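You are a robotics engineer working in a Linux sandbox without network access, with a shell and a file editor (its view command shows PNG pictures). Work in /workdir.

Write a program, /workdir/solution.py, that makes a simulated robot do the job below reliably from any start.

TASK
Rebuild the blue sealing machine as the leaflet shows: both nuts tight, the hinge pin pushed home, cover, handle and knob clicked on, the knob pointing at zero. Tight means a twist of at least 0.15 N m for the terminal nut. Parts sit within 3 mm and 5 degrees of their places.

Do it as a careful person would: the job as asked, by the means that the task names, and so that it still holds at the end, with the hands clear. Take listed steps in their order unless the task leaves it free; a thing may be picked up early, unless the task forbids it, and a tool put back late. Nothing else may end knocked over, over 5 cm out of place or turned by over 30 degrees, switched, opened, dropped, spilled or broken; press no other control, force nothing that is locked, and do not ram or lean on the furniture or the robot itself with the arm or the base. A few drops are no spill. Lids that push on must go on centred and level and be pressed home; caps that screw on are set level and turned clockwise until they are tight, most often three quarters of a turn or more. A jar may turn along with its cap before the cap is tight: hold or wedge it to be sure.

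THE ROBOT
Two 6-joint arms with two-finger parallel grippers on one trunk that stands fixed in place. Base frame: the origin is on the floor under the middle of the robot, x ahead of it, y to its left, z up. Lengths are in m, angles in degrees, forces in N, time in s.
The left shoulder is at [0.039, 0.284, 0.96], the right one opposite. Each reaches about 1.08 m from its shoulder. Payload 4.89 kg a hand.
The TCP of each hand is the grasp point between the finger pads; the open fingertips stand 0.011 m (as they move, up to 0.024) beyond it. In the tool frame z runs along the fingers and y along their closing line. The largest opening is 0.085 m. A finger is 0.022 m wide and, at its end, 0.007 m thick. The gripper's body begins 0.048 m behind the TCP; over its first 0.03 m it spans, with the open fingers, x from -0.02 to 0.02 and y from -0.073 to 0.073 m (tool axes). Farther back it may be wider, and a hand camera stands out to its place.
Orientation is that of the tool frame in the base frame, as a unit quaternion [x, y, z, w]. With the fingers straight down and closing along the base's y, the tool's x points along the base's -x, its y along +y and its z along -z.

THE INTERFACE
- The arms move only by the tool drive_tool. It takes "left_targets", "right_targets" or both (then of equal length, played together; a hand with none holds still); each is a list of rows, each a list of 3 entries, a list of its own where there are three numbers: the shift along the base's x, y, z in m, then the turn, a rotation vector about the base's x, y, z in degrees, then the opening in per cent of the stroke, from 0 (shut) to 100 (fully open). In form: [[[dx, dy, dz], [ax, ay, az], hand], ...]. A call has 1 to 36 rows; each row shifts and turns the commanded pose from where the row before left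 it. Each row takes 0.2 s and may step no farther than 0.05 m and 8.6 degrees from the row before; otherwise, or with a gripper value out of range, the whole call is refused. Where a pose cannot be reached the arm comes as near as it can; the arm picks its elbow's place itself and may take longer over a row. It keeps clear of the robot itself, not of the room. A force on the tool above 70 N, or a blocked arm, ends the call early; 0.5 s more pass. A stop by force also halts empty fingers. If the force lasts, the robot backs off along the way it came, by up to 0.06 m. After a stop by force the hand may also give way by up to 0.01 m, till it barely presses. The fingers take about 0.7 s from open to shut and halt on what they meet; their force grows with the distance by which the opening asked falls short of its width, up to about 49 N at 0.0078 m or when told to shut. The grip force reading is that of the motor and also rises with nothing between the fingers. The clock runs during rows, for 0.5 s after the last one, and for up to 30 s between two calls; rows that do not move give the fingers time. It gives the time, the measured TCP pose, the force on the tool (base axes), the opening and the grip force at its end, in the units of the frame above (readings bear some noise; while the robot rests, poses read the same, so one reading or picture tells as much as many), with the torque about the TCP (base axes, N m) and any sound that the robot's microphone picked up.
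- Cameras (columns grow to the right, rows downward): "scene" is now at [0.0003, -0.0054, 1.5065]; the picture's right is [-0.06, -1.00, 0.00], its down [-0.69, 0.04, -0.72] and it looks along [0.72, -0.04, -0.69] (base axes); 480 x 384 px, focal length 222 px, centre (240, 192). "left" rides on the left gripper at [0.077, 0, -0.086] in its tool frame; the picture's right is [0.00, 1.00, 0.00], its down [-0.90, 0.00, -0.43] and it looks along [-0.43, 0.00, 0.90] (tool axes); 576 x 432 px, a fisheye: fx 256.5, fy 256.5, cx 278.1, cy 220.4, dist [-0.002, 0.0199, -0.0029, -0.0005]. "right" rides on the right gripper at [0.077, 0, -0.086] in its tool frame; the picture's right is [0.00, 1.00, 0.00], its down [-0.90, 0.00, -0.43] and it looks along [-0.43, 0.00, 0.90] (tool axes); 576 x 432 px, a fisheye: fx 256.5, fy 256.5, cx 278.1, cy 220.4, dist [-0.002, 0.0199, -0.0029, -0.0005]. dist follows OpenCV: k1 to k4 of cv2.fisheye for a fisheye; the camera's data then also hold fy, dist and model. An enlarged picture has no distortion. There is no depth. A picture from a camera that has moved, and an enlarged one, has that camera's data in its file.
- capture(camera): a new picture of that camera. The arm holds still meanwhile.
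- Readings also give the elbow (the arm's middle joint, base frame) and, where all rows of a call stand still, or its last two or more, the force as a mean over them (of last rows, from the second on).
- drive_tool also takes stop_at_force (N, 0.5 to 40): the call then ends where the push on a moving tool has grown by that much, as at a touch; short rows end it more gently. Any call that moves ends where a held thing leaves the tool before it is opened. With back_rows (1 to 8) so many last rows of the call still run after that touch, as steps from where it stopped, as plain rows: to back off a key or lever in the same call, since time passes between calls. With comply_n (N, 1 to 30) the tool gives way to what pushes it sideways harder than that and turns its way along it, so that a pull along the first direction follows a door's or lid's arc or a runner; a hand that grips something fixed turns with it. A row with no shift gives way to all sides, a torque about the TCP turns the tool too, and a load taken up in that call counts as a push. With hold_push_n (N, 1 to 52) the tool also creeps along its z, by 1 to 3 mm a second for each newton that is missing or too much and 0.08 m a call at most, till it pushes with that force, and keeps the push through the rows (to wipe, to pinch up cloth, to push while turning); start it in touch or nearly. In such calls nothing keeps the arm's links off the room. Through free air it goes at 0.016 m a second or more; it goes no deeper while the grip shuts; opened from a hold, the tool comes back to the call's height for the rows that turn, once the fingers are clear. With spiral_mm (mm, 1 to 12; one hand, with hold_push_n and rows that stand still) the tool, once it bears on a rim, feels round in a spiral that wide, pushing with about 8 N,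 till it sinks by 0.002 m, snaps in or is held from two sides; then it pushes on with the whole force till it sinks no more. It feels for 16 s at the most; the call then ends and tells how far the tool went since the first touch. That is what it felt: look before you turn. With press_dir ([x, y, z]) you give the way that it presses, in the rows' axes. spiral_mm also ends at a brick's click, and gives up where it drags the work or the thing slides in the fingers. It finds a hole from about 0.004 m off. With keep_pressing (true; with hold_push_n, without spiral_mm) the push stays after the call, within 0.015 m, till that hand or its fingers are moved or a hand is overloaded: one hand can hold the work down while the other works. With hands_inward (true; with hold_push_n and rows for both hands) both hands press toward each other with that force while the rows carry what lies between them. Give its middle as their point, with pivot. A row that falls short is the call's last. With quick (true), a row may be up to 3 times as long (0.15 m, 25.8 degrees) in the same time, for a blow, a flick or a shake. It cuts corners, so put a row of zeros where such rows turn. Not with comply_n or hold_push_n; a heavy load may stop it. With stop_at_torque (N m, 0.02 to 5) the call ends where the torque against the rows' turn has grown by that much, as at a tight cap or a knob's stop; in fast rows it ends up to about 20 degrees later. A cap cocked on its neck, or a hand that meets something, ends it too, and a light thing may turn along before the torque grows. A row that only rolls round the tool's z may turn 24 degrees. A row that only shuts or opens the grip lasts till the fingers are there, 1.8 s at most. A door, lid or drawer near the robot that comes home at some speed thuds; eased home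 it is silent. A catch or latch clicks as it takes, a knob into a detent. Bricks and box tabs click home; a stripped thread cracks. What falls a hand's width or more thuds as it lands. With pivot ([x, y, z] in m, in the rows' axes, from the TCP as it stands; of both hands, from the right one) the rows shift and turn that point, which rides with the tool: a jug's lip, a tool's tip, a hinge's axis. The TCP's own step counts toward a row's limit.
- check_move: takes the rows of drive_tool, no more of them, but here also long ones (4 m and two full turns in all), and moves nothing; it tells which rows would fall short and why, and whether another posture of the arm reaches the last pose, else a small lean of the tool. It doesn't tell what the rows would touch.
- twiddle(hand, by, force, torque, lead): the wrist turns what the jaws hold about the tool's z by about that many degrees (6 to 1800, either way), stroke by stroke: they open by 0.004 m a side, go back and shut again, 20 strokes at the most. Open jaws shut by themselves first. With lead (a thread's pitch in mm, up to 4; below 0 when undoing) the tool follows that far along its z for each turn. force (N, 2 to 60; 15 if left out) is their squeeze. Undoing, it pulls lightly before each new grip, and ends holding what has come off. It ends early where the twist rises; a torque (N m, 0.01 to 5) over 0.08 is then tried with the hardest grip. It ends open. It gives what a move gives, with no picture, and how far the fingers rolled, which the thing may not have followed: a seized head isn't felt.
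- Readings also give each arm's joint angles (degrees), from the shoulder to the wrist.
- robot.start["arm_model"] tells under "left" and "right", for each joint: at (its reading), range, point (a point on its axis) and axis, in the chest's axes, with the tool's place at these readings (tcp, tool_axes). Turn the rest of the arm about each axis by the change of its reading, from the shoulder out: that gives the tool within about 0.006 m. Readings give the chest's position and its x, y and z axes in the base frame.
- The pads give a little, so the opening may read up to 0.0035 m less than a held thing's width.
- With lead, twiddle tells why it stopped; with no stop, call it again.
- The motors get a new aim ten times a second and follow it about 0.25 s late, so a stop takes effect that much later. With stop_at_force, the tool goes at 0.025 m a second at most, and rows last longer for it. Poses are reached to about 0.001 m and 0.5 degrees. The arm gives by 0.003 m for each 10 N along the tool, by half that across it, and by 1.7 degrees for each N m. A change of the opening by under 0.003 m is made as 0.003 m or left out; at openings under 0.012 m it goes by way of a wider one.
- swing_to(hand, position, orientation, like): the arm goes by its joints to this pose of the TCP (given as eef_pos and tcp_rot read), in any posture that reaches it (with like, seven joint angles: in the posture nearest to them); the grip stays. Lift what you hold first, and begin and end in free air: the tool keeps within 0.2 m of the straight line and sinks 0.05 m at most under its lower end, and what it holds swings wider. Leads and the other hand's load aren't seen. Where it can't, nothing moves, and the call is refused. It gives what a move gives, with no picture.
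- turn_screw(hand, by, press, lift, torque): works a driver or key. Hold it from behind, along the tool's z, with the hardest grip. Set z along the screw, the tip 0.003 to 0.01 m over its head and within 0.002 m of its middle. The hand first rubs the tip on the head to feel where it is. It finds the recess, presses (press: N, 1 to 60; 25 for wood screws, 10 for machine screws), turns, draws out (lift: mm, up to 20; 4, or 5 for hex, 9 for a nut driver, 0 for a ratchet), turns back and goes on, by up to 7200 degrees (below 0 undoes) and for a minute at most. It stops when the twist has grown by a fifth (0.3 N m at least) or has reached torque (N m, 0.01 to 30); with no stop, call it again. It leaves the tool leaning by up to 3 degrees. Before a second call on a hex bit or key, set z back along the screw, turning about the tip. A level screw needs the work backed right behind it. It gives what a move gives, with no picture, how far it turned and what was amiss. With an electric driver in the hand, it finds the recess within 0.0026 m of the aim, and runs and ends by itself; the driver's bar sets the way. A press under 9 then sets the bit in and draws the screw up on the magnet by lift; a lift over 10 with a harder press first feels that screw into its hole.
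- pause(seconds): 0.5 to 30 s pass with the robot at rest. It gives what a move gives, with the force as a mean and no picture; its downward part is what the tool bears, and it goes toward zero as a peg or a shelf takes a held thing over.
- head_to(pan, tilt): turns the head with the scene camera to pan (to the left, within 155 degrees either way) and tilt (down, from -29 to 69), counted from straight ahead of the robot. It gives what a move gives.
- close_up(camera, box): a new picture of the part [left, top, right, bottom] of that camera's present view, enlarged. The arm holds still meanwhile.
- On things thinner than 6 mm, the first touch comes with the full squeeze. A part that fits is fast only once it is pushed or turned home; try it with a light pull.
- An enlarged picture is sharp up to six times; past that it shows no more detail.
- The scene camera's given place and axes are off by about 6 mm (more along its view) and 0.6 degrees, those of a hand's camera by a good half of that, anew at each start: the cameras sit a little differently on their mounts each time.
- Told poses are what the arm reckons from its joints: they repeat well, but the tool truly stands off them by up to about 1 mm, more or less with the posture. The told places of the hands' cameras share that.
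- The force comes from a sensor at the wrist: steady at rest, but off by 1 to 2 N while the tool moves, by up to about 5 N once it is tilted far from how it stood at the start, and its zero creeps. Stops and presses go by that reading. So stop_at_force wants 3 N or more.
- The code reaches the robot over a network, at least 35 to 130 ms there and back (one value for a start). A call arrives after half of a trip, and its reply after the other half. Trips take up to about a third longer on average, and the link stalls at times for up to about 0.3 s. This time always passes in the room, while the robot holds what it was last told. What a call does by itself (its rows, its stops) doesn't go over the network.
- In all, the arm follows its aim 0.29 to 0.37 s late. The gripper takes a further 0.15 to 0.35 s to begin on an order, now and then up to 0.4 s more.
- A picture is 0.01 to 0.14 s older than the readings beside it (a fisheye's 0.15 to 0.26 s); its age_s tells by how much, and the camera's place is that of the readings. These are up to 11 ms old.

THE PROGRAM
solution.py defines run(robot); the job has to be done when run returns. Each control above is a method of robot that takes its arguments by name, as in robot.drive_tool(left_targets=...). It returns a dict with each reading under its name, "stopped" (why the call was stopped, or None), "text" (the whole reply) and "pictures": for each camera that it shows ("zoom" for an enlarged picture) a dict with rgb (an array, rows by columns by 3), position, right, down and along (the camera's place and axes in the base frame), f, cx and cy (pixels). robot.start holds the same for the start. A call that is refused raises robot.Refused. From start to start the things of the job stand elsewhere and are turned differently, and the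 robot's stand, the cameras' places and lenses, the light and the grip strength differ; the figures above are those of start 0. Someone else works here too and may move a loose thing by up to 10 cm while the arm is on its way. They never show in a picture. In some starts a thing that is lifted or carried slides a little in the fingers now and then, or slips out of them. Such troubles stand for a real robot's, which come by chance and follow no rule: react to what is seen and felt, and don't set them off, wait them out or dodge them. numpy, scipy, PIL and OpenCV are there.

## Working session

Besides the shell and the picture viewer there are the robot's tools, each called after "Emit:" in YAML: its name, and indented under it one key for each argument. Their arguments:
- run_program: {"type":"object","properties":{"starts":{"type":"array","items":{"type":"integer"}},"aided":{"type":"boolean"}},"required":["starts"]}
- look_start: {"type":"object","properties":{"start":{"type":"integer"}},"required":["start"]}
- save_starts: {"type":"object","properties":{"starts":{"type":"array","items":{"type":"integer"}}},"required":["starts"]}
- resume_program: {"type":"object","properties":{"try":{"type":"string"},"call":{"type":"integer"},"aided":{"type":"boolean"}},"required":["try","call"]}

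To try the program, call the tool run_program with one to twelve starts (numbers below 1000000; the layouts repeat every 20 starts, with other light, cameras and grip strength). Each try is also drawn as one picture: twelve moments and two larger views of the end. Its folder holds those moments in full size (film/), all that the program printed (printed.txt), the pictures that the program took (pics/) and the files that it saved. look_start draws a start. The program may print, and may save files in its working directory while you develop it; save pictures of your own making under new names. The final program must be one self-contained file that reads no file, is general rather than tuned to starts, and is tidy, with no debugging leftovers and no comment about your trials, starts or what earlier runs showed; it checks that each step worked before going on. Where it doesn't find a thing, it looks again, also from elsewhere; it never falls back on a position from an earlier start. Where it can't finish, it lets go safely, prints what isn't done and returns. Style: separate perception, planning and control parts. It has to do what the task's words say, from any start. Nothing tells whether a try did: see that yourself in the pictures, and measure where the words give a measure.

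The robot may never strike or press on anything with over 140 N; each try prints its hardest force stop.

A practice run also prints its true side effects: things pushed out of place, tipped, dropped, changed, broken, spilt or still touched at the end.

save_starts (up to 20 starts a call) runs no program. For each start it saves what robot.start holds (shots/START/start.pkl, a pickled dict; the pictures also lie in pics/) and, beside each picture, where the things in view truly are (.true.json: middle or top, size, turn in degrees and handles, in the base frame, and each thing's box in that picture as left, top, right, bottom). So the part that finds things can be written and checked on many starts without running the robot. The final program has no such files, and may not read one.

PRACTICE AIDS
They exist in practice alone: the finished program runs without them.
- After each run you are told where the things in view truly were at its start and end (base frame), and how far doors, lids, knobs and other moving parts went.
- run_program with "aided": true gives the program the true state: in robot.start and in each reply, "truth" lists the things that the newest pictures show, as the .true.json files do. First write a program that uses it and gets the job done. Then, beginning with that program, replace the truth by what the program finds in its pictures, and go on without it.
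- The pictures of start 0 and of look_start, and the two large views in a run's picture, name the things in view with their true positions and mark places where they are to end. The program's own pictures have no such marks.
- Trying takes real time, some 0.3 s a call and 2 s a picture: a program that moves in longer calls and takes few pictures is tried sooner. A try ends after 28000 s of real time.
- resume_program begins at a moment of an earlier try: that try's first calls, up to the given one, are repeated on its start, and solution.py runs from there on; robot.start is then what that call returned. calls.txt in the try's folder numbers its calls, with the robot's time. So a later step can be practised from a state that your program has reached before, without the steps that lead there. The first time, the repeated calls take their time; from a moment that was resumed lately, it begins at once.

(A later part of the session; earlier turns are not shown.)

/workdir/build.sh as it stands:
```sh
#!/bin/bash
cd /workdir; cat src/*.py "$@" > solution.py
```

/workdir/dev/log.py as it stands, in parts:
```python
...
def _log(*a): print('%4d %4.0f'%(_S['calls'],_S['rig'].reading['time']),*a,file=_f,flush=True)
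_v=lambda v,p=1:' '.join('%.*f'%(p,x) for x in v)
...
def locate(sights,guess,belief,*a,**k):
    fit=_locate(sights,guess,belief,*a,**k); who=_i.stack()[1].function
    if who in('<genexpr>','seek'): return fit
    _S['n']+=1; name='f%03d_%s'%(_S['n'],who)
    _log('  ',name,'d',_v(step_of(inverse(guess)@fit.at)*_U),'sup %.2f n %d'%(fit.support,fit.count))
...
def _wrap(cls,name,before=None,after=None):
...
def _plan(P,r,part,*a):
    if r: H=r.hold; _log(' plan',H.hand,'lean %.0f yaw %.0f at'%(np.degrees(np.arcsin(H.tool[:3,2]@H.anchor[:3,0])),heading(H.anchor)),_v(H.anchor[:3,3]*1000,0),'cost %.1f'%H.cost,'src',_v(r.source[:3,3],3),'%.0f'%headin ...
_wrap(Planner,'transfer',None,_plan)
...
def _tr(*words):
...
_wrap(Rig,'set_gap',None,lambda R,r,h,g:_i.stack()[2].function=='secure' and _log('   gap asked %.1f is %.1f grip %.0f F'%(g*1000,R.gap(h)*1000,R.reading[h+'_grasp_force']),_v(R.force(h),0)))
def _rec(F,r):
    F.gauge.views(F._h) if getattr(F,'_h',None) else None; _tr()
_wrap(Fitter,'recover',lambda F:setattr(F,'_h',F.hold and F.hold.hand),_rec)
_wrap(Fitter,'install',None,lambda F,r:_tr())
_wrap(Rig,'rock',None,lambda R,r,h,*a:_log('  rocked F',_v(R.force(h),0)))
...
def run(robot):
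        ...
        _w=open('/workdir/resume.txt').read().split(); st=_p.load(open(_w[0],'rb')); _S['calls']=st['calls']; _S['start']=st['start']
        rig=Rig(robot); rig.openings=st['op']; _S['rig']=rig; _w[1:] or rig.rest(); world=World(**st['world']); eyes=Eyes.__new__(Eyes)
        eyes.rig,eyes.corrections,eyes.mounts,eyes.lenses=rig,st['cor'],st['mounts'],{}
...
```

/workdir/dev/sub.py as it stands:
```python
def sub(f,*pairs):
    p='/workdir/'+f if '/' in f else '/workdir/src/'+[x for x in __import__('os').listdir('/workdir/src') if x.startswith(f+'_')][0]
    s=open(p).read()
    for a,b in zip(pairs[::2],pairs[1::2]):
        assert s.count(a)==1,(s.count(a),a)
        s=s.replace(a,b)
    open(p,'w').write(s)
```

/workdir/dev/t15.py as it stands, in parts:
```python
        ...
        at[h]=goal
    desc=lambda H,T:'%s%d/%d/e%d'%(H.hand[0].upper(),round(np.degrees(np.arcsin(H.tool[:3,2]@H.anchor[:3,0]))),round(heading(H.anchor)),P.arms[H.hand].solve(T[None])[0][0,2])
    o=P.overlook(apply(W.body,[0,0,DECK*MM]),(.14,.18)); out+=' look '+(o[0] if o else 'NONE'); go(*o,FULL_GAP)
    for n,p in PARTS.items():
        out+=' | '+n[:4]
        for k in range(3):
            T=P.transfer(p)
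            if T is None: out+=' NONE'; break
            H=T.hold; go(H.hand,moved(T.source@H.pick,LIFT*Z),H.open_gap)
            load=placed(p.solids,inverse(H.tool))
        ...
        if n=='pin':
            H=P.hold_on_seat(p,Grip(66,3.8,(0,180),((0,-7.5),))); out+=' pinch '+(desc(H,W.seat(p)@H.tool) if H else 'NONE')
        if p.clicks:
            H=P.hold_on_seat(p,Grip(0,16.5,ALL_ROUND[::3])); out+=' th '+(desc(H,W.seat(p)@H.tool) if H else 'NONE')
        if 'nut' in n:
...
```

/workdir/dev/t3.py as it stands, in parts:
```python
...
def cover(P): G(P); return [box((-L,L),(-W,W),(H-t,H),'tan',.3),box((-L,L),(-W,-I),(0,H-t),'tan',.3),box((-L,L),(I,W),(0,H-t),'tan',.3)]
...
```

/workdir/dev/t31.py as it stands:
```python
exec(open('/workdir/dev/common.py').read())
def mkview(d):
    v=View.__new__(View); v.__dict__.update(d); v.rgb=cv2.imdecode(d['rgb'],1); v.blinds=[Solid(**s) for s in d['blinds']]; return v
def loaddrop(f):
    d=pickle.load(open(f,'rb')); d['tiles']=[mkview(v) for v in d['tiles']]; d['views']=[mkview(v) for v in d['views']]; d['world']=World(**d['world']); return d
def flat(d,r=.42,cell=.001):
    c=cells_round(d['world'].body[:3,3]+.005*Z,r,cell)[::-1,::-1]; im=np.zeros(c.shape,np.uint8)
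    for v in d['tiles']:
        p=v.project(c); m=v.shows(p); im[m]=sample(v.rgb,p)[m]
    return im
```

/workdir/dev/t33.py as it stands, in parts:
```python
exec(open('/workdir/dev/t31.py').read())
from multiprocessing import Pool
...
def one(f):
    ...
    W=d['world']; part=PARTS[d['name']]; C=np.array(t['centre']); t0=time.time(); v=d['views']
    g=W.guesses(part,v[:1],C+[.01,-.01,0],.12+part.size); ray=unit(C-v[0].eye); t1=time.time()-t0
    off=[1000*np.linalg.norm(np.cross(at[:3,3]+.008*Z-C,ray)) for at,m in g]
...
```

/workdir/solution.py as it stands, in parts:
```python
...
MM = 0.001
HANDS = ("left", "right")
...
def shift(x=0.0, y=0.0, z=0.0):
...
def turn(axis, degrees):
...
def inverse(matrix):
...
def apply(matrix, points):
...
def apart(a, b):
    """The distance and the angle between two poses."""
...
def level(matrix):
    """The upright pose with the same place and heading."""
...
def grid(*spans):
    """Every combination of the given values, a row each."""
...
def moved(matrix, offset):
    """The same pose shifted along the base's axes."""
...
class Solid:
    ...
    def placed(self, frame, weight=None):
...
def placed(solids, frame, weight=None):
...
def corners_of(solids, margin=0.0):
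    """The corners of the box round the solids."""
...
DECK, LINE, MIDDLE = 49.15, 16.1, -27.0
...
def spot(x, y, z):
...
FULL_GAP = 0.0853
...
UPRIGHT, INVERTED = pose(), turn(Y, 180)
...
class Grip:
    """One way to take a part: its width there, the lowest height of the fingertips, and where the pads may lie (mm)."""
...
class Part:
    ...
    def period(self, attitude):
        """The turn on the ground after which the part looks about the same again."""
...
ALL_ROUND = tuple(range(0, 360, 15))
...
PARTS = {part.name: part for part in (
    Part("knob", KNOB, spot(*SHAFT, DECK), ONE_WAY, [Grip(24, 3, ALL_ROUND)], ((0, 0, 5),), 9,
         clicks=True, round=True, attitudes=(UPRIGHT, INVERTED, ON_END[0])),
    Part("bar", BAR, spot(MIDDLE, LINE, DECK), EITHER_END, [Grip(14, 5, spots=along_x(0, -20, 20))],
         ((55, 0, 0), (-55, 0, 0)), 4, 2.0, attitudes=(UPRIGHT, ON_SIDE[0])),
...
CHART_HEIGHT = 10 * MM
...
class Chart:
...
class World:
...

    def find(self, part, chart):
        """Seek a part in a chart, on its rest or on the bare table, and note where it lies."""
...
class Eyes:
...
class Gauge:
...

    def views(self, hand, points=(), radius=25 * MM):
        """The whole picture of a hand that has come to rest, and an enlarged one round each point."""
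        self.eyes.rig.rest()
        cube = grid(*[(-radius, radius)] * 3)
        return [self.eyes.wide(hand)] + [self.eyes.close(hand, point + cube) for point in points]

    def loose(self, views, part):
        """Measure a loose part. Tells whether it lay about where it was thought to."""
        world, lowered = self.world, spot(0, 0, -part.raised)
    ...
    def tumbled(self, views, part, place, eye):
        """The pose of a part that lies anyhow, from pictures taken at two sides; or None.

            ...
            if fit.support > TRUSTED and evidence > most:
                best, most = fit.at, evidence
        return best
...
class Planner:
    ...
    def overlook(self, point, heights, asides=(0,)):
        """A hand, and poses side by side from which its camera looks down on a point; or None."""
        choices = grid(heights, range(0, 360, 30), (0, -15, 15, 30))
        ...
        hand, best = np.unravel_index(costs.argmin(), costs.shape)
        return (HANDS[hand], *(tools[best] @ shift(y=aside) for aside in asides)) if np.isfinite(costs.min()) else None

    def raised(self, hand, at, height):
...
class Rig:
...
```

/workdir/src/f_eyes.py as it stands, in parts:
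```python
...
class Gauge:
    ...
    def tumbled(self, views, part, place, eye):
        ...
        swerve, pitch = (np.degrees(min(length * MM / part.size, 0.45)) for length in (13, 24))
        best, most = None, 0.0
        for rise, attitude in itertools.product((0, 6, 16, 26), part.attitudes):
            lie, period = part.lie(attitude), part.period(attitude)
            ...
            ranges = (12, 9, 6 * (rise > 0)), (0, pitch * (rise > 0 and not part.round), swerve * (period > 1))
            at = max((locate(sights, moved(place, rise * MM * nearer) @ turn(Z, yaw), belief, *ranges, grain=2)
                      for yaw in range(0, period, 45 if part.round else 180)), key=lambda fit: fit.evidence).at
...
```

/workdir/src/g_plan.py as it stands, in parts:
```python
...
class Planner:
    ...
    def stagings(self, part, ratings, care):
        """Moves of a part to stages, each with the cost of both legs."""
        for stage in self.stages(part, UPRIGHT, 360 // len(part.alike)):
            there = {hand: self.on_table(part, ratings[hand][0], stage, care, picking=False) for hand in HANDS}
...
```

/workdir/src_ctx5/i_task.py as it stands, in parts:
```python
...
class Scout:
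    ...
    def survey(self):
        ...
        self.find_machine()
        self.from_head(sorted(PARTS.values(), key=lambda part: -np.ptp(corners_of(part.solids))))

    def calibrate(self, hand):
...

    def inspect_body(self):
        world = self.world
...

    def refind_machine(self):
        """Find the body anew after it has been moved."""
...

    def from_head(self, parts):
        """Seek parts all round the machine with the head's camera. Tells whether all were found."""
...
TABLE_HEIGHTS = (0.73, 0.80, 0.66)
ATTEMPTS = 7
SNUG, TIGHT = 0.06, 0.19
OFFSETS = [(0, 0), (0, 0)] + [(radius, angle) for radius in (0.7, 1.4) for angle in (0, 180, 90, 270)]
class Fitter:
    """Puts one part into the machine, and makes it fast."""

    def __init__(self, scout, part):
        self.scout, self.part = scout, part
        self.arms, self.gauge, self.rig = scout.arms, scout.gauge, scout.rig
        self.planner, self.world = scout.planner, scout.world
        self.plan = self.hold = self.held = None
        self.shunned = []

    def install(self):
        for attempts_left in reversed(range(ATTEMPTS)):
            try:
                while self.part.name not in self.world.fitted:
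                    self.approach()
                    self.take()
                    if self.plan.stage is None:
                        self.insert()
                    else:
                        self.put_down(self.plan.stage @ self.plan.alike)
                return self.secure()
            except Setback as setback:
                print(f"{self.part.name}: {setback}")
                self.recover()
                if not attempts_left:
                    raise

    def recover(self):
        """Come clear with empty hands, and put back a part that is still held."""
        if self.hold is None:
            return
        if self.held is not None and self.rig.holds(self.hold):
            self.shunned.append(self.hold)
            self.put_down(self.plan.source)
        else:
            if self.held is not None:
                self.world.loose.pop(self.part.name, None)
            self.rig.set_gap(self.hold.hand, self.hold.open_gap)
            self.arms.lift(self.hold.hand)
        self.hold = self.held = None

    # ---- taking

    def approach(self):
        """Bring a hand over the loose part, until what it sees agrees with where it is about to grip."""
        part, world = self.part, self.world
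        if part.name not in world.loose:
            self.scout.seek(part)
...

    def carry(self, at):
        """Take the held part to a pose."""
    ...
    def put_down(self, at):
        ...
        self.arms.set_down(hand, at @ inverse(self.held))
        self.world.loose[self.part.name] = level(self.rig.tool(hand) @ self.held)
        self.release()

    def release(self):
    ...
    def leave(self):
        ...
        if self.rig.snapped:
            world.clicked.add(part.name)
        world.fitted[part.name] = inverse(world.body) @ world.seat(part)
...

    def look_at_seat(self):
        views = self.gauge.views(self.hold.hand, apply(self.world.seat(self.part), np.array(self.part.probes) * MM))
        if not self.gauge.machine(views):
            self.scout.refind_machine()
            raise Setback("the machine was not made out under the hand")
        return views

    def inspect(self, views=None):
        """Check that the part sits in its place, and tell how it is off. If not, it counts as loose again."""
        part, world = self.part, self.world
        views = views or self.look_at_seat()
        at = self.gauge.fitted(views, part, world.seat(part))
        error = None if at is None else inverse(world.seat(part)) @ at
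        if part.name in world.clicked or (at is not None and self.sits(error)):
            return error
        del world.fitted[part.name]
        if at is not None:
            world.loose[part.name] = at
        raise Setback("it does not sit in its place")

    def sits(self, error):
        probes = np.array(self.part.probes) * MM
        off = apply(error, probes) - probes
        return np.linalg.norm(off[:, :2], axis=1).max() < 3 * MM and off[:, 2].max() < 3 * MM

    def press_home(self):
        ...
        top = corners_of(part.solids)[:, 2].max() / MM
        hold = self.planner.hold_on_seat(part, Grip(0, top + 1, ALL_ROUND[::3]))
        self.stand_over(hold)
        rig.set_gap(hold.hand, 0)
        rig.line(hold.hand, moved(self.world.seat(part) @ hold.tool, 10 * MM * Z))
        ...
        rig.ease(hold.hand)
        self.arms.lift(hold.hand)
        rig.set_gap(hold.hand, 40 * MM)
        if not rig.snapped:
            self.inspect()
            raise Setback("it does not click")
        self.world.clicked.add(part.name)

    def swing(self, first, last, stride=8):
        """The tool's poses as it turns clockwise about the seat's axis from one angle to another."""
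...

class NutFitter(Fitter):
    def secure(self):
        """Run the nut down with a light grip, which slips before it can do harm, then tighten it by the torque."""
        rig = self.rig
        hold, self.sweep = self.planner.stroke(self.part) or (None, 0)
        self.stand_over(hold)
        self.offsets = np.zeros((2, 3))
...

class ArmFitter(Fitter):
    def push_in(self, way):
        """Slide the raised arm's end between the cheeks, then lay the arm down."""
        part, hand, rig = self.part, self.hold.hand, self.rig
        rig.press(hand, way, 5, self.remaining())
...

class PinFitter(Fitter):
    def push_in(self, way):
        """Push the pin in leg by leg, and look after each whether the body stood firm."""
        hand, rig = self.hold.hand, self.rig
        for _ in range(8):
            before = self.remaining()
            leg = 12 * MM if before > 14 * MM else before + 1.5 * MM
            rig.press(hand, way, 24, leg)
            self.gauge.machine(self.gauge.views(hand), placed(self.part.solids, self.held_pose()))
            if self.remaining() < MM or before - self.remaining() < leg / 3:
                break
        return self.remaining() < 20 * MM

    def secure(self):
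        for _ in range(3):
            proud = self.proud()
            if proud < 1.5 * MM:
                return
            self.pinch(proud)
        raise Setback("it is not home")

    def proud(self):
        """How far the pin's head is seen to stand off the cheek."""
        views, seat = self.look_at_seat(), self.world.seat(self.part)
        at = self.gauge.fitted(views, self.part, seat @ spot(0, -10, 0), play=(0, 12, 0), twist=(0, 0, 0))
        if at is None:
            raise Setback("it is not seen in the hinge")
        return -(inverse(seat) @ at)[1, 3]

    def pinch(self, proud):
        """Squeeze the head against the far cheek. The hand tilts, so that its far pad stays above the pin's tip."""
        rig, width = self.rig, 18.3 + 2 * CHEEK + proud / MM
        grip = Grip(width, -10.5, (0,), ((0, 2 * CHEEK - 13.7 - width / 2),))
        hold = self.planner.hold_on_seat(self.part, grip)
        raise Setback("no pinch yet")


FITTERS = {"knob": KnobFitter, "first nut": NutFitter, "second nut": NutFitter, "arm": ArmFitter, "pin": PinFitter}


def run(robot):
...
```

```bash
cd /workdir; python - <<'EOF'
exec(open('/workdir/dev/sub.py').read())
sub('g','self.stages(part, UPRIGHT, 360 // len(part.alike))','self.stages(part, UPRIGHT, part.period(UPRIGHT))')
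s=open('src/i_task.py').read()
a=s.index('    def inspect_body(self'); b=s.index('    def refind_machine')
s=s[:a]+'''    def look_over(self, point, heights):
        """Bring a hand's camera over a point. Tells which hand that is, or None if neither gets there."""
        hand, *poses = self.planner.overlook(point, heights)
        for tool in poses:
            self.arms.travel(hand, tool, FULL_GAP)
        return hand

    def inspect_body(self):
        world = self.world
        for heights in ((0.15, 0.18), (0.21, 0.25)):
            hand = self.look_over(apply(world.body, DECK * MM * Z), heights)
            fit = hand and fit_body(self.gauge.views(hand), level(world.body), world.assembly(), yaws=(0,))
            if fit and fit.support > 0.6:
                world.body = fit.at
                return
        raise Setback("the hands' cameras do not make out the machine's body")

'''+s[b:]
a=s.index('    def from_head(self'); b=s.index('# =====',a)
s=s[:a]+'''    def from_head(self):
        """Pictures from the head of all the table round the machine, with the middle and the radius of what they cover."""
        self.arms.park(*HANDS)
        centre = self.world.body[:3, 3]
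        return self.eyes.tiles(centre, 0.55), centre, 0.6

    def seek_moved(self, part, views, near):
        """Find a part that has been pushed aside: in the pictures at hand, or from the head. Tells whether that worked."""
        return ((bool(views) and self.world.find(part, self.chart(views, near, 0.17)))
                or self.world.find(part, self.chart(*self.from_head())))

    def seek_fallen(self, part, near):
        """Find a part that may lie anyhow and anywhere, by looking closely at every hint of it."""
        world, tried, doubtful = self.world, [], []
        for count, (views, centre, radius) in enumerate(self.outlooks(part, near)):
            for place in world.guesses(part, views, centre, radius):
                if any(distance < 8 * MM and angle < 5 for distance, angle in (apart(place, old) for old in tried)):
                    continue
                tried.append(place)
                fit = self.examine(part, place, views[0].eye)
                doubtful += [fit] if fit else []
                if fit and fit.support > SURE:
                    break
            best = max(doubtful, key=lambda fit: fit.support, default=None)
            if best and (best.support > SURE or count > 0):
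                world.loose[part.name] = best.at
                return
        raise Setback("it is nowhere in sight")

    def outlooks(self, part, near):
        """Yield pictures to search: from a hand near where a part was lost, from the head, and from all round."""
        world = self.world
        if part.rest:
            world.find_rest(part, self.chart(*self.from_head()))
        ring = [apply(world.body @ turn(Z, yaw), 0.25 * X) for yaw in range(0, 360, 40)]
        for point in [near] + sorted(ring + [world.body[:3, 3]], key=lambda point: np.linalg.norm(point - near)):
            hand = self.look_over(np.r_[point[:2], world.table], (0.16, 0.2, 0.25))
            if hand:
                yield self.gauge.views(hand), point, 0.13 + part.size
            if point is near:
                yield self.from_head()

    def examine(self, part, place, eye):
        """Look at a place closely from two sides. Tells the part's fit there, or None."""
        point = place[:3, 3] + CHART_HEIGHT * Z
        hand, *poses = self.planner.overlook(point, (0.10, 0.14, 0.19), (-0.055, 0.055))
        views = []
        for tool in poses:
            self.arms.travel(hand, tool, FULL_GAP)
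            self.rig.rest()
            views.append(self.gauge.close(hand, point, 45 * MM + 0.6 * part.size))
        return hand and self.gauge.tumbled(views, part, place, eye)


'''+s[b:]
open('src/i_task.py','w').write(s)
sub('i','''        self.from_head(sorted(PARTS.values(), key=lambda part: -np.ptp(corners_of(part.solids))))
''','''        chart = self.chart(*self.from_head())
        for part in sorted(PARTS.values(), key=lambda part: -part.size):
            self.world.find(part, chart)
        self.world.clutter = chart.clutter(self.world.lying())
''')
sub('g','''"""A hand, and poses side by side from which its camera looks down on a point; or None."""''','''"""A hand, or None, and the poses side by side from which its camera looks down on a point."""''',
'''if np.isfinite(costs.min()) else None
''','''if costs.min() < np.inf else (None,)
''')
sub('f','''        self.eyes.rig.rest()
        cube = grid(*[(-radius, radius)] * 3)
        return [self.eyes.wide(hand)] + [self.eyes.close(hand, point + cube) for point in points]
''','''        self.eyes.rig.rest()
        return [self.eyes.wide(hand)] + [self.close(hand, point, 25 * MM) for point in points]

    def close(self, hand, point, radius):
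        return self.eyes.close(hand, point + grid(*[(-radius, radius)] * 3))
''','points=(), radius=25 * MM)','points=())',
'"""The pose of a part that lies anyhow','"""The fit of a part that lies anyhow','best, most = fit.at, evidence','best, most = fit, evidence')
sub('e','''    def find(self, part, chart):''','''    def find_rest(self, part, chart):
        """Seek a part's rest alone in a chart, and note where it stands."""
        at = chart.seek(part.rest, part.period(UPRIGHT), self.lying(part.name, part.name))
        if at is not None:
            self.rests[part.name] = at

    def find(self, part, chart):''')
sub('i','''        self.plan = self.hold = self.held = None
        self.shunned = []

    def install(self):
        for attempts_left in reversed(range(ATTEMPTS)):
            try:
                while self.part.name not in self.world.fitted:
                    self.approach()
                    self.take()
                    if self.plan.stage is None:
                        self.insert()
                    else:
                        self.put_down(self.plan.stage @ self.plan.alike)
                return self.secure()
            except Setback as setback:
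                print(f"{self.part.name}: {setback}")
                self.recover()
                if not attempts_left:
                    raise

    def recover(self):
        """Come clear with empty hands, and put back a part that is still held."""
        if self.hold is None:
            return
        if self.held is not None and self.rig.holds(self.hold):
            self.shunned.append(self.hold)
            self.put_down(self.plan.source)
        else:
            if self.held is not None:
                self.world.loose.pop(self.part.name, None)
            self.rig.set_gap(self.hold.hand, self.hold.open_gap)
            self.arms.lift(self.hold.hand)
        self.hold = self.held = None
''','''        self.plan = self.hold = self.held = None
        self.shunned = []
        self.fallen, self.last_place = False, self.world.body[:3, 3]

    def install(self):
        for _ in range(ROUNDS):
            try:
                self.recover()
                if self.part.name not in self.world.fitted:
                    self.move_on()
                if self.part.name in self.world.fitted:
                    return self.secure()
            except TROUBLES as trouble:
                print(f"{self.part.name}: {trouble}")
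                self.shunned += [self.hold] if self.hold else []
        self.recover()
        raise Setback(f"the {self.part.name} could not be fitted")

    def move_on(self):
        """Take the part, and bring it to its seat or to a stage on the way there."""
        self.approach()
        self.take()
        if self.plan.stage is None:
            self.insert()
        else:
            self.put_down(self.plan.stage @ self.plan.alike)

    def recover(self):
        """Come clear with empty hands, and lay down a part that is still held."""
        if self.held is not None and self.rig.holds(self.hold):
            self.put_down(self.berth())
        elif self.hold:
            hold, self.hold = self.hold, None
            if self.held is not None:
                self.lose(self.held_pose(hold), fallen=True)
            self.held = None
            self.rig.set_gap(hold.hand, max(hold.open_gap, hold.release_gap))
            self.arms.lift(hold.hand)

    def berth(self):
        """Where to lay the held part when it cannot go on."""
        return self.source()

    def lose(self, at, fallen):
        """Note that the part's place is no longer known, and where it last was."""
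        self.world.loose.pop(self.part.name, None)
        self.world.fitted.pop(self.part.name, None)
        self.last_place, self.fallen = at[:3, 3], self.fallen or fallen
''','''ATTEMPTS = 7
''','''ROUNDS = 12
TROUBLES = Setback, ValueError
''')
s=open('src/i_task.py').read()
a=s.index('    def approach(self'); b=s.index('    def carry(self')
s=s[:a]+'''    def source(self):
        return self.world.loose[self.part.name] @ self.plan.first

    def seek(self, views=()):
        if self.fallen or not self.scout.seek_moved(self.part, views, self.last_place):
            self.fallen = True
            self.scout.seek_fallen(self.part, self.last_place)

    def approach(self):
        """Bring a hand over the loose part, until what it sees agrees with where it is about to grip."""
        part, world, misses = self.part, self.world, 0
        if part.name not in world.loose:
            self.seek()
        for _ in range(6):
            self.plan = self.planner.transfer(part, self.shunned)
            if self.plan is None:
                self.lose(world.loose[part.name], fallen=True)
                raise Setback("no hand can take it where it lies")
            hold = self.plan.hold
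            self.arms.travel(hold.hand, moved(self.source() @ hold.pick, LIFT * Z), hold.open_gap)
            for looks in range(4):
                before, views = world.loose[part.name], self.gauge.views(hold.hand)
                if not self.gauge.loose(views, part):
                    misses += 1
                    self.lose(before, fallen=misses > 2)
                    self.seek(views)
                    break
                distance, angle = apart(before, world.loose[part.name])
                if distance > 10 * MM or angle > 10:
                    break
                if looks and distance < 1.5 * MM and angle < 4:
                    self.hold = hold
                    return
                self.rig.line(hold.hand, moved(self.source() @ hold.pick, 0.65 * LIFT * Z))
        self.shunned.append(hold)
        raise Setback("it is not made out from close by")

    def take(self):
        hold = self.hold
        (self.arms.skim if self.plan.flat else self.arms.reach_down)(hold.hand, self.source() @ hold.pick)
        self.arms.shut_on(hold)
        self.held = inverse(hold.tool)
        self.arms.take_up(hold.hand, placed(self.part.solids, self.held), self.part.name)

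'''+s[b:]
a=s.index('    def look_at_seat(self'); b=s.index('    def sits(self')
s=s[:a]+'''    def look_at_seat(self):
        """Measure the machine with the hand that is at it, or else with one brought there. Tells the pictures."""
        seat = self.world.seat(self.part)
        hand = self.hold.hand if self.hold else self.scout.look_over(seat[:3, 3], (0.08, 0.12, 0.16))
        views = hand and self.gauge.views(hand, apply(seat, np.array(self.part.probes) * MM))
        if not (views and self.gauge.machine(views)):
            self.hold = None
            self.scout.refind_machine()
            raise Setback("the machine was not made out under the hand")
        return views

    def inspect(self, views=None):
        """Check that the part sits in its place, and tell how it is off. If not, it counts as loose again."""
        part, world = self.part, self.world
        views = views or self.look_at_seat()
        at = self.gauge.fitted(views, part, world.seat(part), play=self.PLAY)
        error = None if at is None else inverse(world.seat(part)) @ at
        if part.name in world.fast or (at is not None and self.sits(error)):
            return error
        self.lose(world.seat(part), fallen=True)
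        if at is not None:
            world.loose[part.name] = at
        raise Setback("it does not sit in its place")

'''+s[b:]
a=s.index('class PinFitter'); b=s.index('FITTERS = ')
s=s[:a]+'''class PinFitter(Fitter):
    def berth(self):
        stages = self.planner.stages(self.part, UPRIGHT)
        return stages[self.planner.landings(self.part, self.hold, stages).argmin()]

    def push_in(self, way):
        """Push the pin in leg by leg, and look after each whether the body stood firm."""
        hand, rig, leg = self.hold.hand, self.rig, 8 * MM
        for _ in range(8):
            before = self.remaining()
            leg = leg if before > leg + 2 * MM else before + 1.5 * MM
            rig.press(hand, way, 24, leg)
            self.gauge.machine(self.gauge.views(hand), placed(self.part.solids, self.held_pose()))
            if self.remaining() < MM or before - self.remaining() < leg / 2:
                break
        return self.remaining() < 6 * MM

    def secure(self):
        """See whether the head lies against the cheek, and take it again to push while it does not."""
        part, world = self.part, self.world
        for _ in range(3):
            views = self.look_at_seat()
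            at = self.gauge.fitted(views, part, world.seat(part) @ spot(0, -10, 0), play=(0, 12, 0), twist=(0, 0, 0))
            if at is None:
                self.lose(world.seat(part), fallen=True)
                raise Setback("it is not seen in the hinge")
            proud = -(inverse(world.seat(part)) @ at)[1, 3]
            if proud < 1.5 * MM:
                return
            hold = self.planner.hold_on_seat(part, part.grips)
            self.stand_over(hold)
            tool = world.seat(part) @ shift(y=-proud) @ hold.tool
            self.rig.line(hold.hand, moved(tool, LIFT * Z))
            self.arms.reach_down(hold.hand, tool)
            self.rig.tare(hold.hand)
            self.arms.shut_on(hold)
            self.rig.press(hold.hand, self.planner.way(part), 24, proud + 1.5 * MM)
            self.arms.let_go(hold)
        raise Setback("it is not home")


'''+s[b:]
s=s.replace('world.clicked','world.fast')
open('src/i_task.py','w').write(s)
sub('i','''        self.world.loose[self.part.name] = level(self.rig.tool(hand) @ self.held)
        self.release()
''','''        self.world.loose[self.part.name] = at
        self.release()
        self.hold = None
''','''                self.lose(self.held_pose(hold), fallen=True)''','''                self.lose(self.rig.tool(hold.hand) @ self.held, fallen=True)''',
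'''    """Puts one part into the machine, and makes it fast."""

''','''    """Puts one part into the machine, and makes it fast."""

    PLAY = (2, 2, 5)

''','''class ArmFitter(Fitter):
''','''class ArmFitter(Fitter):
    PLAY = (6, 1, 4)

''','hold_on_seat(part, Grip(0, top + 1, ALL_ROUND[::3]))','hold_on_seat(part, [Grip(0, top + 1, ALL_ROUND[::3])])',
'''                self.arms.lift(hold.hand)
                self.inspect()
                return
        raise Setback("it does not get tight")
''','''                self.arms.lift(hold.hand)
                return
        raise Setback("it does not get tight")

    def sits(self, error):
        """Whether the nut is on its stud."""
        return np.linalg.norm(error[:2, 3]) < 3 * MM
''','''        self.stand_over(hold)
        self.offsets =''','''        self.inspect(self.stand_over(hold))
        self.offsets =''','''class NutFitter(Fitter):
''','''class NutFitter(Fitter):
    def __init__(self, scout, part):
        super().__init__(scout, part)
        self.sweep, self.offsets = 0, np.zeros((2, 3))

''','''    except Setback as setback:
        print(f"Gave up, because {setback}. Not done''','''    except TROUBLES as trouble:
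        print(f"Gave up, because {trouble}. Not done''','''    except Setback as setback:
        print(f"The hands are not parked, because {setback}.")''','''    except TROUBLES as trouble:
        print(f"The hands are not parked, because {trouble}.")''')
EOF
./build.sh && python -c "import ast;ast.parse(open('solution.py').read())"; cat /tmp/bash_jobs.1000/4c3aa91ca3d6/stdout; ./lg 036_start1 | grep -A12 "first nut" | head -60;  grep -h "fitted" runs/036_start*/log.txt | awk '{print $(NF-2)}' | sort -n | head -20 | tr '\n' ' '
```

```text
  32   40  find first nut 0.835 0.132 0.729 4
  32   40  find second nut 0.791 0.238 0.729 3
  32   40 ===== knob real 81 cpu 15
  32   40  plan right lean 0 yaw 0 at 0 0 8 cost 0.0 src 0.818 -0.340 0.729 74 
  35   55    f007_loose d 2.2 -6.3 0.4 0.0 -0.0 -1.1 sup 0.78 n 41
  35   55  plan right lean 0 yaw 0 at 0 0 8 cost 0.0 src 0.824 -0.340 0.729 105 
  38   59    f008_loose d 0.6 -0.3 -0.4 -0.0 -0.0 -1.3 sup 0.95 n 40
  41   61    f009_loose d 0.3 -0.2 -0.2 -0.0 -0.0 -0.3 sup 0.91 n 40
  43   64   shut gap 24.0 force 43
  48   74    f010_held d -0.9 -0.4 0.5 -0.1 0.0 0.3 sup 0.79 n 174
  48   74    f011_held d -0.9 -0.4 0.5 -0.1 0.0 0.3 sup 0.79 n 174
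  48   74    f012_machine d -0.0 0.0 -0.1 0.0 -0.0 0.1 sup 0.84 n 228
  49   75   aligned -0.05 -0.07 -0.54
--
 179  239 ===== first nut real 422 cpu 28
 179  239  plan left lean 0 yaw 0 at 0 0 8 cost 0.0 src 0.835 0.132 0.729 4 
 184  254    f028_loose d -1.7 1.0 0.4 0.0 0.0 -0.0 sup 0.88 n 48
 187  256    f029_loose d -0.2 -0.2 0.0 -0.0 -0.0 -0.0 sup 0.89 n 48
 189  259   shut gap 22.8 force 43
 194  265    f030_held d 0.3 -0.1 -0.1 0.0 -0.6 -0.0 sup 0.72 n 152
 194  265    f031_held d 0.4 -0.1 -0.2 0.0 -0.7 -0.0 sup 0.76 n 144
 194  265    f032_machine d 0.5 0.3 0.7 0.1 0.1 0.9 sup 0.77 n 278
 196  268   aligned -0.09 0.21 -0.85
 212  287    f033_machine d -0.7 -1.2 -0.4 0.1 0.0 -0.0 sup 0.78 n 278
 217  298     run_down 120 grip 16 twist 0.01 F 4 -1 0 off 0.0 0.0 0.0 0.0
 221  308     run_down 120 grip 21 twist 0.02 F 4 -2 -0 off 0.0 0.0 0.3 -0.1
 225  318     run_down 120 grip 16 twist 0.03 F 7 -0 0 off 0.0 -0.0 0.6 -0.2
```

```bash
cd /workdir; kill -- -$(cat /tmp/bash_jobs.1000/4c3aa91ca3d6/pid); export OMP_NUM_THREADS=1 OPENBLAS_NUM_THREADS=1; python - <<'EOF'
exec(open('/workdir/dev/sub.py').read())
sub('f','*ranges, grain=2)','*ranges, grain)','''        best, most = None, 0.0
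''','''        best, most, grain = None, 0.0, 2 if part.round else 3.5
''')
sub('dev/log.py',"""    if who in('<genexpr>','seek'): return fit
""","""    if who=='<genexpr>' and _i.stack()[2].function=='fitted': who='fitted'
    if who in('<genexpr>','<listcomp>','seek','tumbled'): return fit
""","""'src',_v(r.source[:3,3],3),'%.0f'%heading(r.source),'STAGE' if r.stage is not None else '')""","""'spare %.0f src'%(H.spare*1000),_at(P.world.loose[part.name]),'STAGE '+_at(r.stage) if r.stage is not None else '')
_at=lambda A:_v(A[:3,3],3)+' %.0f up '%heading(A)+_v(A[2,:3],1)
def _ex(S,r,part,place,eye): _log(' examine',_v(place[:3,3],3),'->',r and _at(r.at)+' sup %.2f'%r.support)
_wrap(Scout,'examine',None,_ex)
def _tu(G,r,views,part,place,eye):
    _S['n']+=1; _p.dump(dict(name=part.name,place=place,eye=eye,world=G.world.__dict__,views=[dict(v.__dict__,rgb=cv2.imencode('.png',v.rgb)[1],_tones={},blinds=[s.__dict__ for s in v.blinds]) for v in views]),open('f%03d_tumbled.pkl'%_S['n'],'wb'))
    ims=[]
    for v in views:
        im=v.rgb.copy()
        for p in seen_outline(v,part.solids,r.at,6)[1] if r else []:
            if np.abs(p).max()<5000: cv2.circle(im,tuple(np.round(p*16).astype(int)),12,(255,0,0),-1,cv2.LINE_AA,4)
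        ims.append(np.pad(im,((0,max(576-im.shape[0],0)),(0,0),(0,0)))[:576])
    cv2.imwrite('f%03d_tumbled.jpg'%_S['n'],np.hstack(ims)[...,::-1])
_wrap(Gauge,'tumbled',lambda G,*a:setattr(G,'log',[]),_tu)""",
"""def _rec(F,r):
    F.gauge.views(F._h) if getattr(F,'_h',None) else None; _tr()
_wrap(Fitter,'recover',lambda F:setattr(F,'_h',F.hold and F.hold.hand),_rec)
""","""_wrap(Fitter,'seek',None,lambda F,r,*a:_tr())
""","world=World(**st['world'])","world=World(**{k.replace('clicked','fast'):v for k,v in st['world'].items()})")
sub('dev/t31.py',"World(**d['world'])","World(**{k.replace('clicked','fast'):v for k,v in d['world'].items()})")
sub('dev/t33.py',"; ray=unit","; g=[(a,0) for a in g]; ray=unit")
sub('dev/t15.py',"T=P.transfer(p)\n","T=P.transfer(p)\n            if T: T.source=W.loose[n]@T.first\n","Grip(66,3.8,(0,180),((0,-7.5),)))","p.grips)","Grip(0,16.5,ALL_ROUND[::3]))","[Grip(0,16.5,ALL_ROUND[::3])])","' pinch '+(desc(H,W.seat(p)@H.tool) if H else 'NONE')","'' if H else ' NOREGRIP'","' th '+(desc(H,W.seat(p)@H.tool) if H else 'NONE')","'' if H else ' NOTHUMB'",
"'%s%d/%d/e%d'%(H.hand[0].upper(),round(np.degrees(np.arcsin(H.tool[:3,2]@H.anchor[:3,0]))),round(heading(H.anchor)),P.arms[H.hand].solve(T[None])[0][0,2])","'%s%d'%(H.hand[0].upper(),round(np.degrees(np.arcsin(H.tool[:3,2]@H.anchor[:3,0]))))+('T%.0f'%apart(H.tool,H.pick)[1] if apart(H.tool,H.pick)[1]>1 else '')+'N'*(H.spare<.01)","out+=' | '+n[:4]","out+=' |'")
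EOF
./build.sh; time timeout 560 python dev/t33.py > /tmp/t33.txt; cut -d'|' -f1,3 /tmp/t33.txt| sed 's/sup //g; s/rise /r/g; s/tilt /t/g; s/err /e/g; s/ev //g'
```

```text
19 arm 149 
16 arm 0 | 0.90 100 r0 t0 e1  0.50 47 r26 t78 e14 13+31s
5 arm 90 | 0.87 142 r0 t90 e2  0.58 63 r0 t90 e13 12+32s
16 bar 180 | 0.79 57 r0 t0 e2  0.58 30 r0 t90 e1 2+7s
19 bar 0 | 0.96 65 r26 t8 e1  0.70 49 r26 t95 e12 2+7s
9 bar 0 | 0.94 79 r16 t2 e1  0.69 46 r6 t99 e3 2+7s
17 bar 90 | 0.98 59 r0 t90 e1  0.65 28 r0 t0 e3 2+6s
15 bar 0 | 0.92 93 r16 t4 e1  0.65 57 r0 t90 e3 2+9s
16 cover 0 | 0.96 93 r0 t0 e1  0.51 41 r0 t180 e2 3+13s
19 cover 90 | 0.84 114 r0 t90 e1  0.60 54 r6 t2 e9 3+15s
5 cover 0 | 0.94 95 r16 t7 e2  0.51 22 r0 t90 e7 3+12s
5 handle 0 | 0.83 92 r0 t0 e1  0.49 48 r0 t180 e2 3+15s
16 knob 180 | 0.65 43 r0 t180 e2  0.56 24 r0 t0 e2 9+14s
19 knob 180 | 0.72 47 r0 t180 e1  0.60 22 r0 t0 e1 5+14s
10 knob 0 | 0.56 19 r0 t0 e2  0.42 6 r6 t78 e3 9+14s
9 knob 101 | 0.60 25 r0 t90 e3  0.38 3 r0 t0 e4 5+14s
17 knob 180 | 0.64 41 r0 t180 e0  0.60 28 r0 t0 e1 5+15s
18 knob 180 | 0.64 42 r0 t180 e1  0.64 31 r0 t0 e1 5+15s
5 knob 90 
15 knob 90 | 0.74 32 r0 t90 e0  0.34 -1 r0 t0 e6 5+14s
16 first_nut 90 | 0.72 50 r0 t90 e1  0.38 3 r0 t0 e8 5+17s
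16 second_nut 180 | 0.63 48 r0 t180 e0  0.63 29 r0 t0 e2 5+17s
19 first_nut 0 | 0.70 38 r0 t0 e1  0.36 1 r0 t90 e7 11+18s
19 second_nut 180 | 0.59 41 r0 t180 e1  0.58 25 r0 t0 e0 6+17s
18 first_nut 180 | 0.66 60 r0 t180 e1  0.62 33 r0 t0 e2 7+18s
18 second_nut 180 | 0.66 60 r0 t180 e1  0.59 30 r0 t0 e2 7+17s
5 first_nut 90 | 0.63 41 r0 t90 e1  0.32 -4 r0 t0 e12 7+17s
5 second_nut 20 | 0.86 52 r26 t20 e1  0.39 4 r0 t90 e20 4+16s
15 second_nut 180 
16 pin 8 | 0.76 57 r0 t8 e1 1+5s
15 first_nut 0 | 0.72 47 r6 t4 e1  0.45 19 r6 t176 e4 5+17s
19 pin 171 | 0.61 39 r0 t8 e2 2+5s
17 pin 27 | 0.78 56 r16 t18 e4 2+4s
5 pin 12 | 0.58 33 r0 t8 e1 1+5s
16 strip 0 | 0.80 126 r0 t0 e0 1+6s
9 strip 6 
17 strip 0 
18 strip 90 
19 strip 0 | 0.79 124 r0 t0 e1 2+5s
5 strip 90 
real	5m11.793s
user	9m43.089s
sys	0m26.428s
```

```bash
cd /workdir; export OMP_NUM_THREADS=1 OPENBLAS_NUM_THREADS=1; ls -d runs/008*| sed 's/.*start//' | tr '\n' ' '; S=($(ls -d runs/008*| sed 's/.*start//')); (python dev/t13.py ${S[@]} | sed 's/ bm//; s/  */ /g; s/ | [a-z]* /|/g' > /tmp/t13.txt &) ; timeout 550 python dev/t15.py $(seq 0 19); cat /tmp/t13.txt
```

```text
0 1 2 3 4 5 6 7 8 9 0: look left | R0 | R0 | R0 | L0 s120 L0 | L10 s120 R0 | L0 | R0 | R0 | L0 t6
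1: look right | R0 | R0 | R0 | L0 s120 L0 | L20 s120 R0 | R0 | R0 | R0 | L20 t6
2: look right | R0 | R0 | R0 | L10 s120 R0 | R10 s120 R0 | R10 | R0 | R0 | L20 t6
3: look right | R0 | R0 | R0 | L0 s120 L0 | R0 s120 R0 | L10 | R0 | R0 | L10 t6
4: look right | R0 | R0 | R0 | L0 s120 R0 | R10 s120 R0 | L10 | R0 | R0 | L20T7 t7
5: look left | R0 | R0 | R0 | L10 s120 R0 | L10 s120 L0 | L0 | R-10 | R-20 | L10 t7
6: look left | R10 | L0 | L0 | L0 s120 L0 | R0 s120 R0 | L0 | R0 | R0 | L10 t7
7: look left | R-40 | L0 | L0 | L0 s120 L0 | L0 s120 L0 | L0 | L0 | L0 | L10 t6
8: look left | R10 | L10 | L0 | L0 s120 L0 | R0 s120 R0 | L0 | R0 | R0 | L0 t6
9: look right | R20 | R0 | R0 | L0 s120 L0 | R10 s120 R10 | R0 | R0 | R20 | L10 t6
10: look right | R10 | R0 | R0 | L0 s120 L0 | R10 s120 R10 | R0 | R0 | R20 | L30 t6
11: look right | R10 | stage L20 R-20 | R20 | L20 s90 L20 | R20 s120 R10 | R-30 | R10 | R0 | L20 t7
12: look right | R0 | R0 | R0 | R10 s120 R0 | L10 s120 R0 | R0 | R0 | R-10 | L30 t7
13: look right | R20 | R20 | R20 | L10 s105 L20 | R10 s120 R10 | L30 | R10 | R0 | L30 t7
14: look left | R0 | L0 | L0 | L0 s120 L0 | L0 s120 L0 | L0 | R0 | R0 | L0 t6
15: look right | R10 | L10 | L20 | L10 s120 L10 | L20 s120 R10 | L10 | R10 | R0 | L10 t7
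16: look left | R20 | L10 | L10 | L10 s120 L10 | L20 s120 R20 | L10 | R20 | R0 | L30 t6
17: look left | R10 | L10 | L0 | L20 s120 L0 | L10 s120 L20 | L0 | L-30 | R10 | L0 t8
18: look left | R0 | L0 | R0 | L0 s120 L0 | L10 s120 R0 | L0 | R0 | R0 | L0 t6
19: look right | R0 | R10 | R10 | L10 s120 L20 | L20 s120 R0 | R-30 | R10 | R0 | L20 t6
```

```bash
sleep 20; cat /tmp/t13.txt
```

```text
0 body 0.82 [ 5. -12. 3.] -1|3 -1|2 -1|3 -1|5 -1|6 0|2 -1|4 -0|4 0|7 0 t 4 8
1 body 0.80 [ -7. 3. -10.] 1|1 -0|1 0|1 0|0 -1|3 0|1 -0|0 4|0 0|0 0 t 4 8
2 body 0.84 [-3. 8. -2.] 0 leaf [ 1. -0.] -0|2 0|0 0|0 0|1 0|1 0|1 0|1 -7|0 0|1 0 t 4 8
3 body 0.81 [-6. -6. 0.] 1|2 1|1 1|4 0|5 0|7 0|5 -0|4 5|2 0|6 0 t 4 8
4 body 0.83 [ 9. 3. -10.] 0|1 0|2 0|3 0|2 0|2 1|1 0|0 -8|1 0|1 0 t 4 12
5 body 0.82 [ 1. 7. -13.] -0|2 -1|0 0|1 0|1 0|1 -1|1 -1|1 -7|1 0|1 0 t 4 8
6 body 0.84 [ 0. -1. 0.] -1 leaf [ 5. -1.] -1|1 -0|1 -1|1 0|1 -1|1 1|3 -1|2 -27|1 0|1 0 t 4 12
7 body 0.83 [-7. -1. -7.] -0|1 -0|1 -0|2 -1|4 -0|2 -1|2 -1|5 10|2 0|2 0 t 4 8
8 body 0.82 [ 6. 3. -6.] 0 leaf [ 4. -0.] -1|1 -0|1 -0|1 -0|1 0|2 -0|2 -0|1 -29|1 0|1 0 t 4 8
9 body 0.82 [ 4. 5. -3.] 1 leaf [2. 2.] 1|5 1|2 1|4 0|5 1|6 2|4 0|3 -8|4 0|4 0 t 4 11
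```

```bash
cd /workdir; ./build.sh dev/log.py; ls resume.txt; python -m pyflakes solution.py 2>/dev/null | head; python - <<'EOF'
import ast,builtins
src=open('/workdir/solution.py').read().split('# ---- development logging')[0]
t=ast.parse(src)
defined=set(dir(builtins)); attrs=set()
for n in ast.walk(t):
    if isinstance(n,(ast.FunctionDef,ast.ClassDef)): defined.add(n.name); attrs.add(n.name)
    if isinstance(n,ast.Name) and isinstance(n.ctx,ast.Store): defined.add(n.id); attrs.add(n.id)
    if isinstance(n,ast.arg): defined.add(n.arg)
    if isinstance(n,ast.alias): defined.add(n.asname or n.name)
    if isinstance(n,ast.Attribute) and isinstance(n.ctx,ast.Store): attrs.add(n.attr)
print({n.id for n in ast.walk(t) if isinstance(n,ast.Name)}-defined)
print({n.attr for n in ast.walk(t) if isinstance(n,ast.Attribute) and not ast.unparse(n).startswith(('np.','cv2.','Rotation.'))}-attrs)
EOF
```

```text
{'refusal', 'trouble'}
{'any', 'all', 'argmin', 'get', 'copy', 'astype', 'fromkeys', 'join', 'sum', 'T', 'log', 'items', 'argmax', 'min', 'Refused', 'max', 'pop', 'add', 'tolist', 'transpose', 'append', 'reshape', 'query', 'product', 'mean'}ls: cannot access 'resume.txt': No such file or directory
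```

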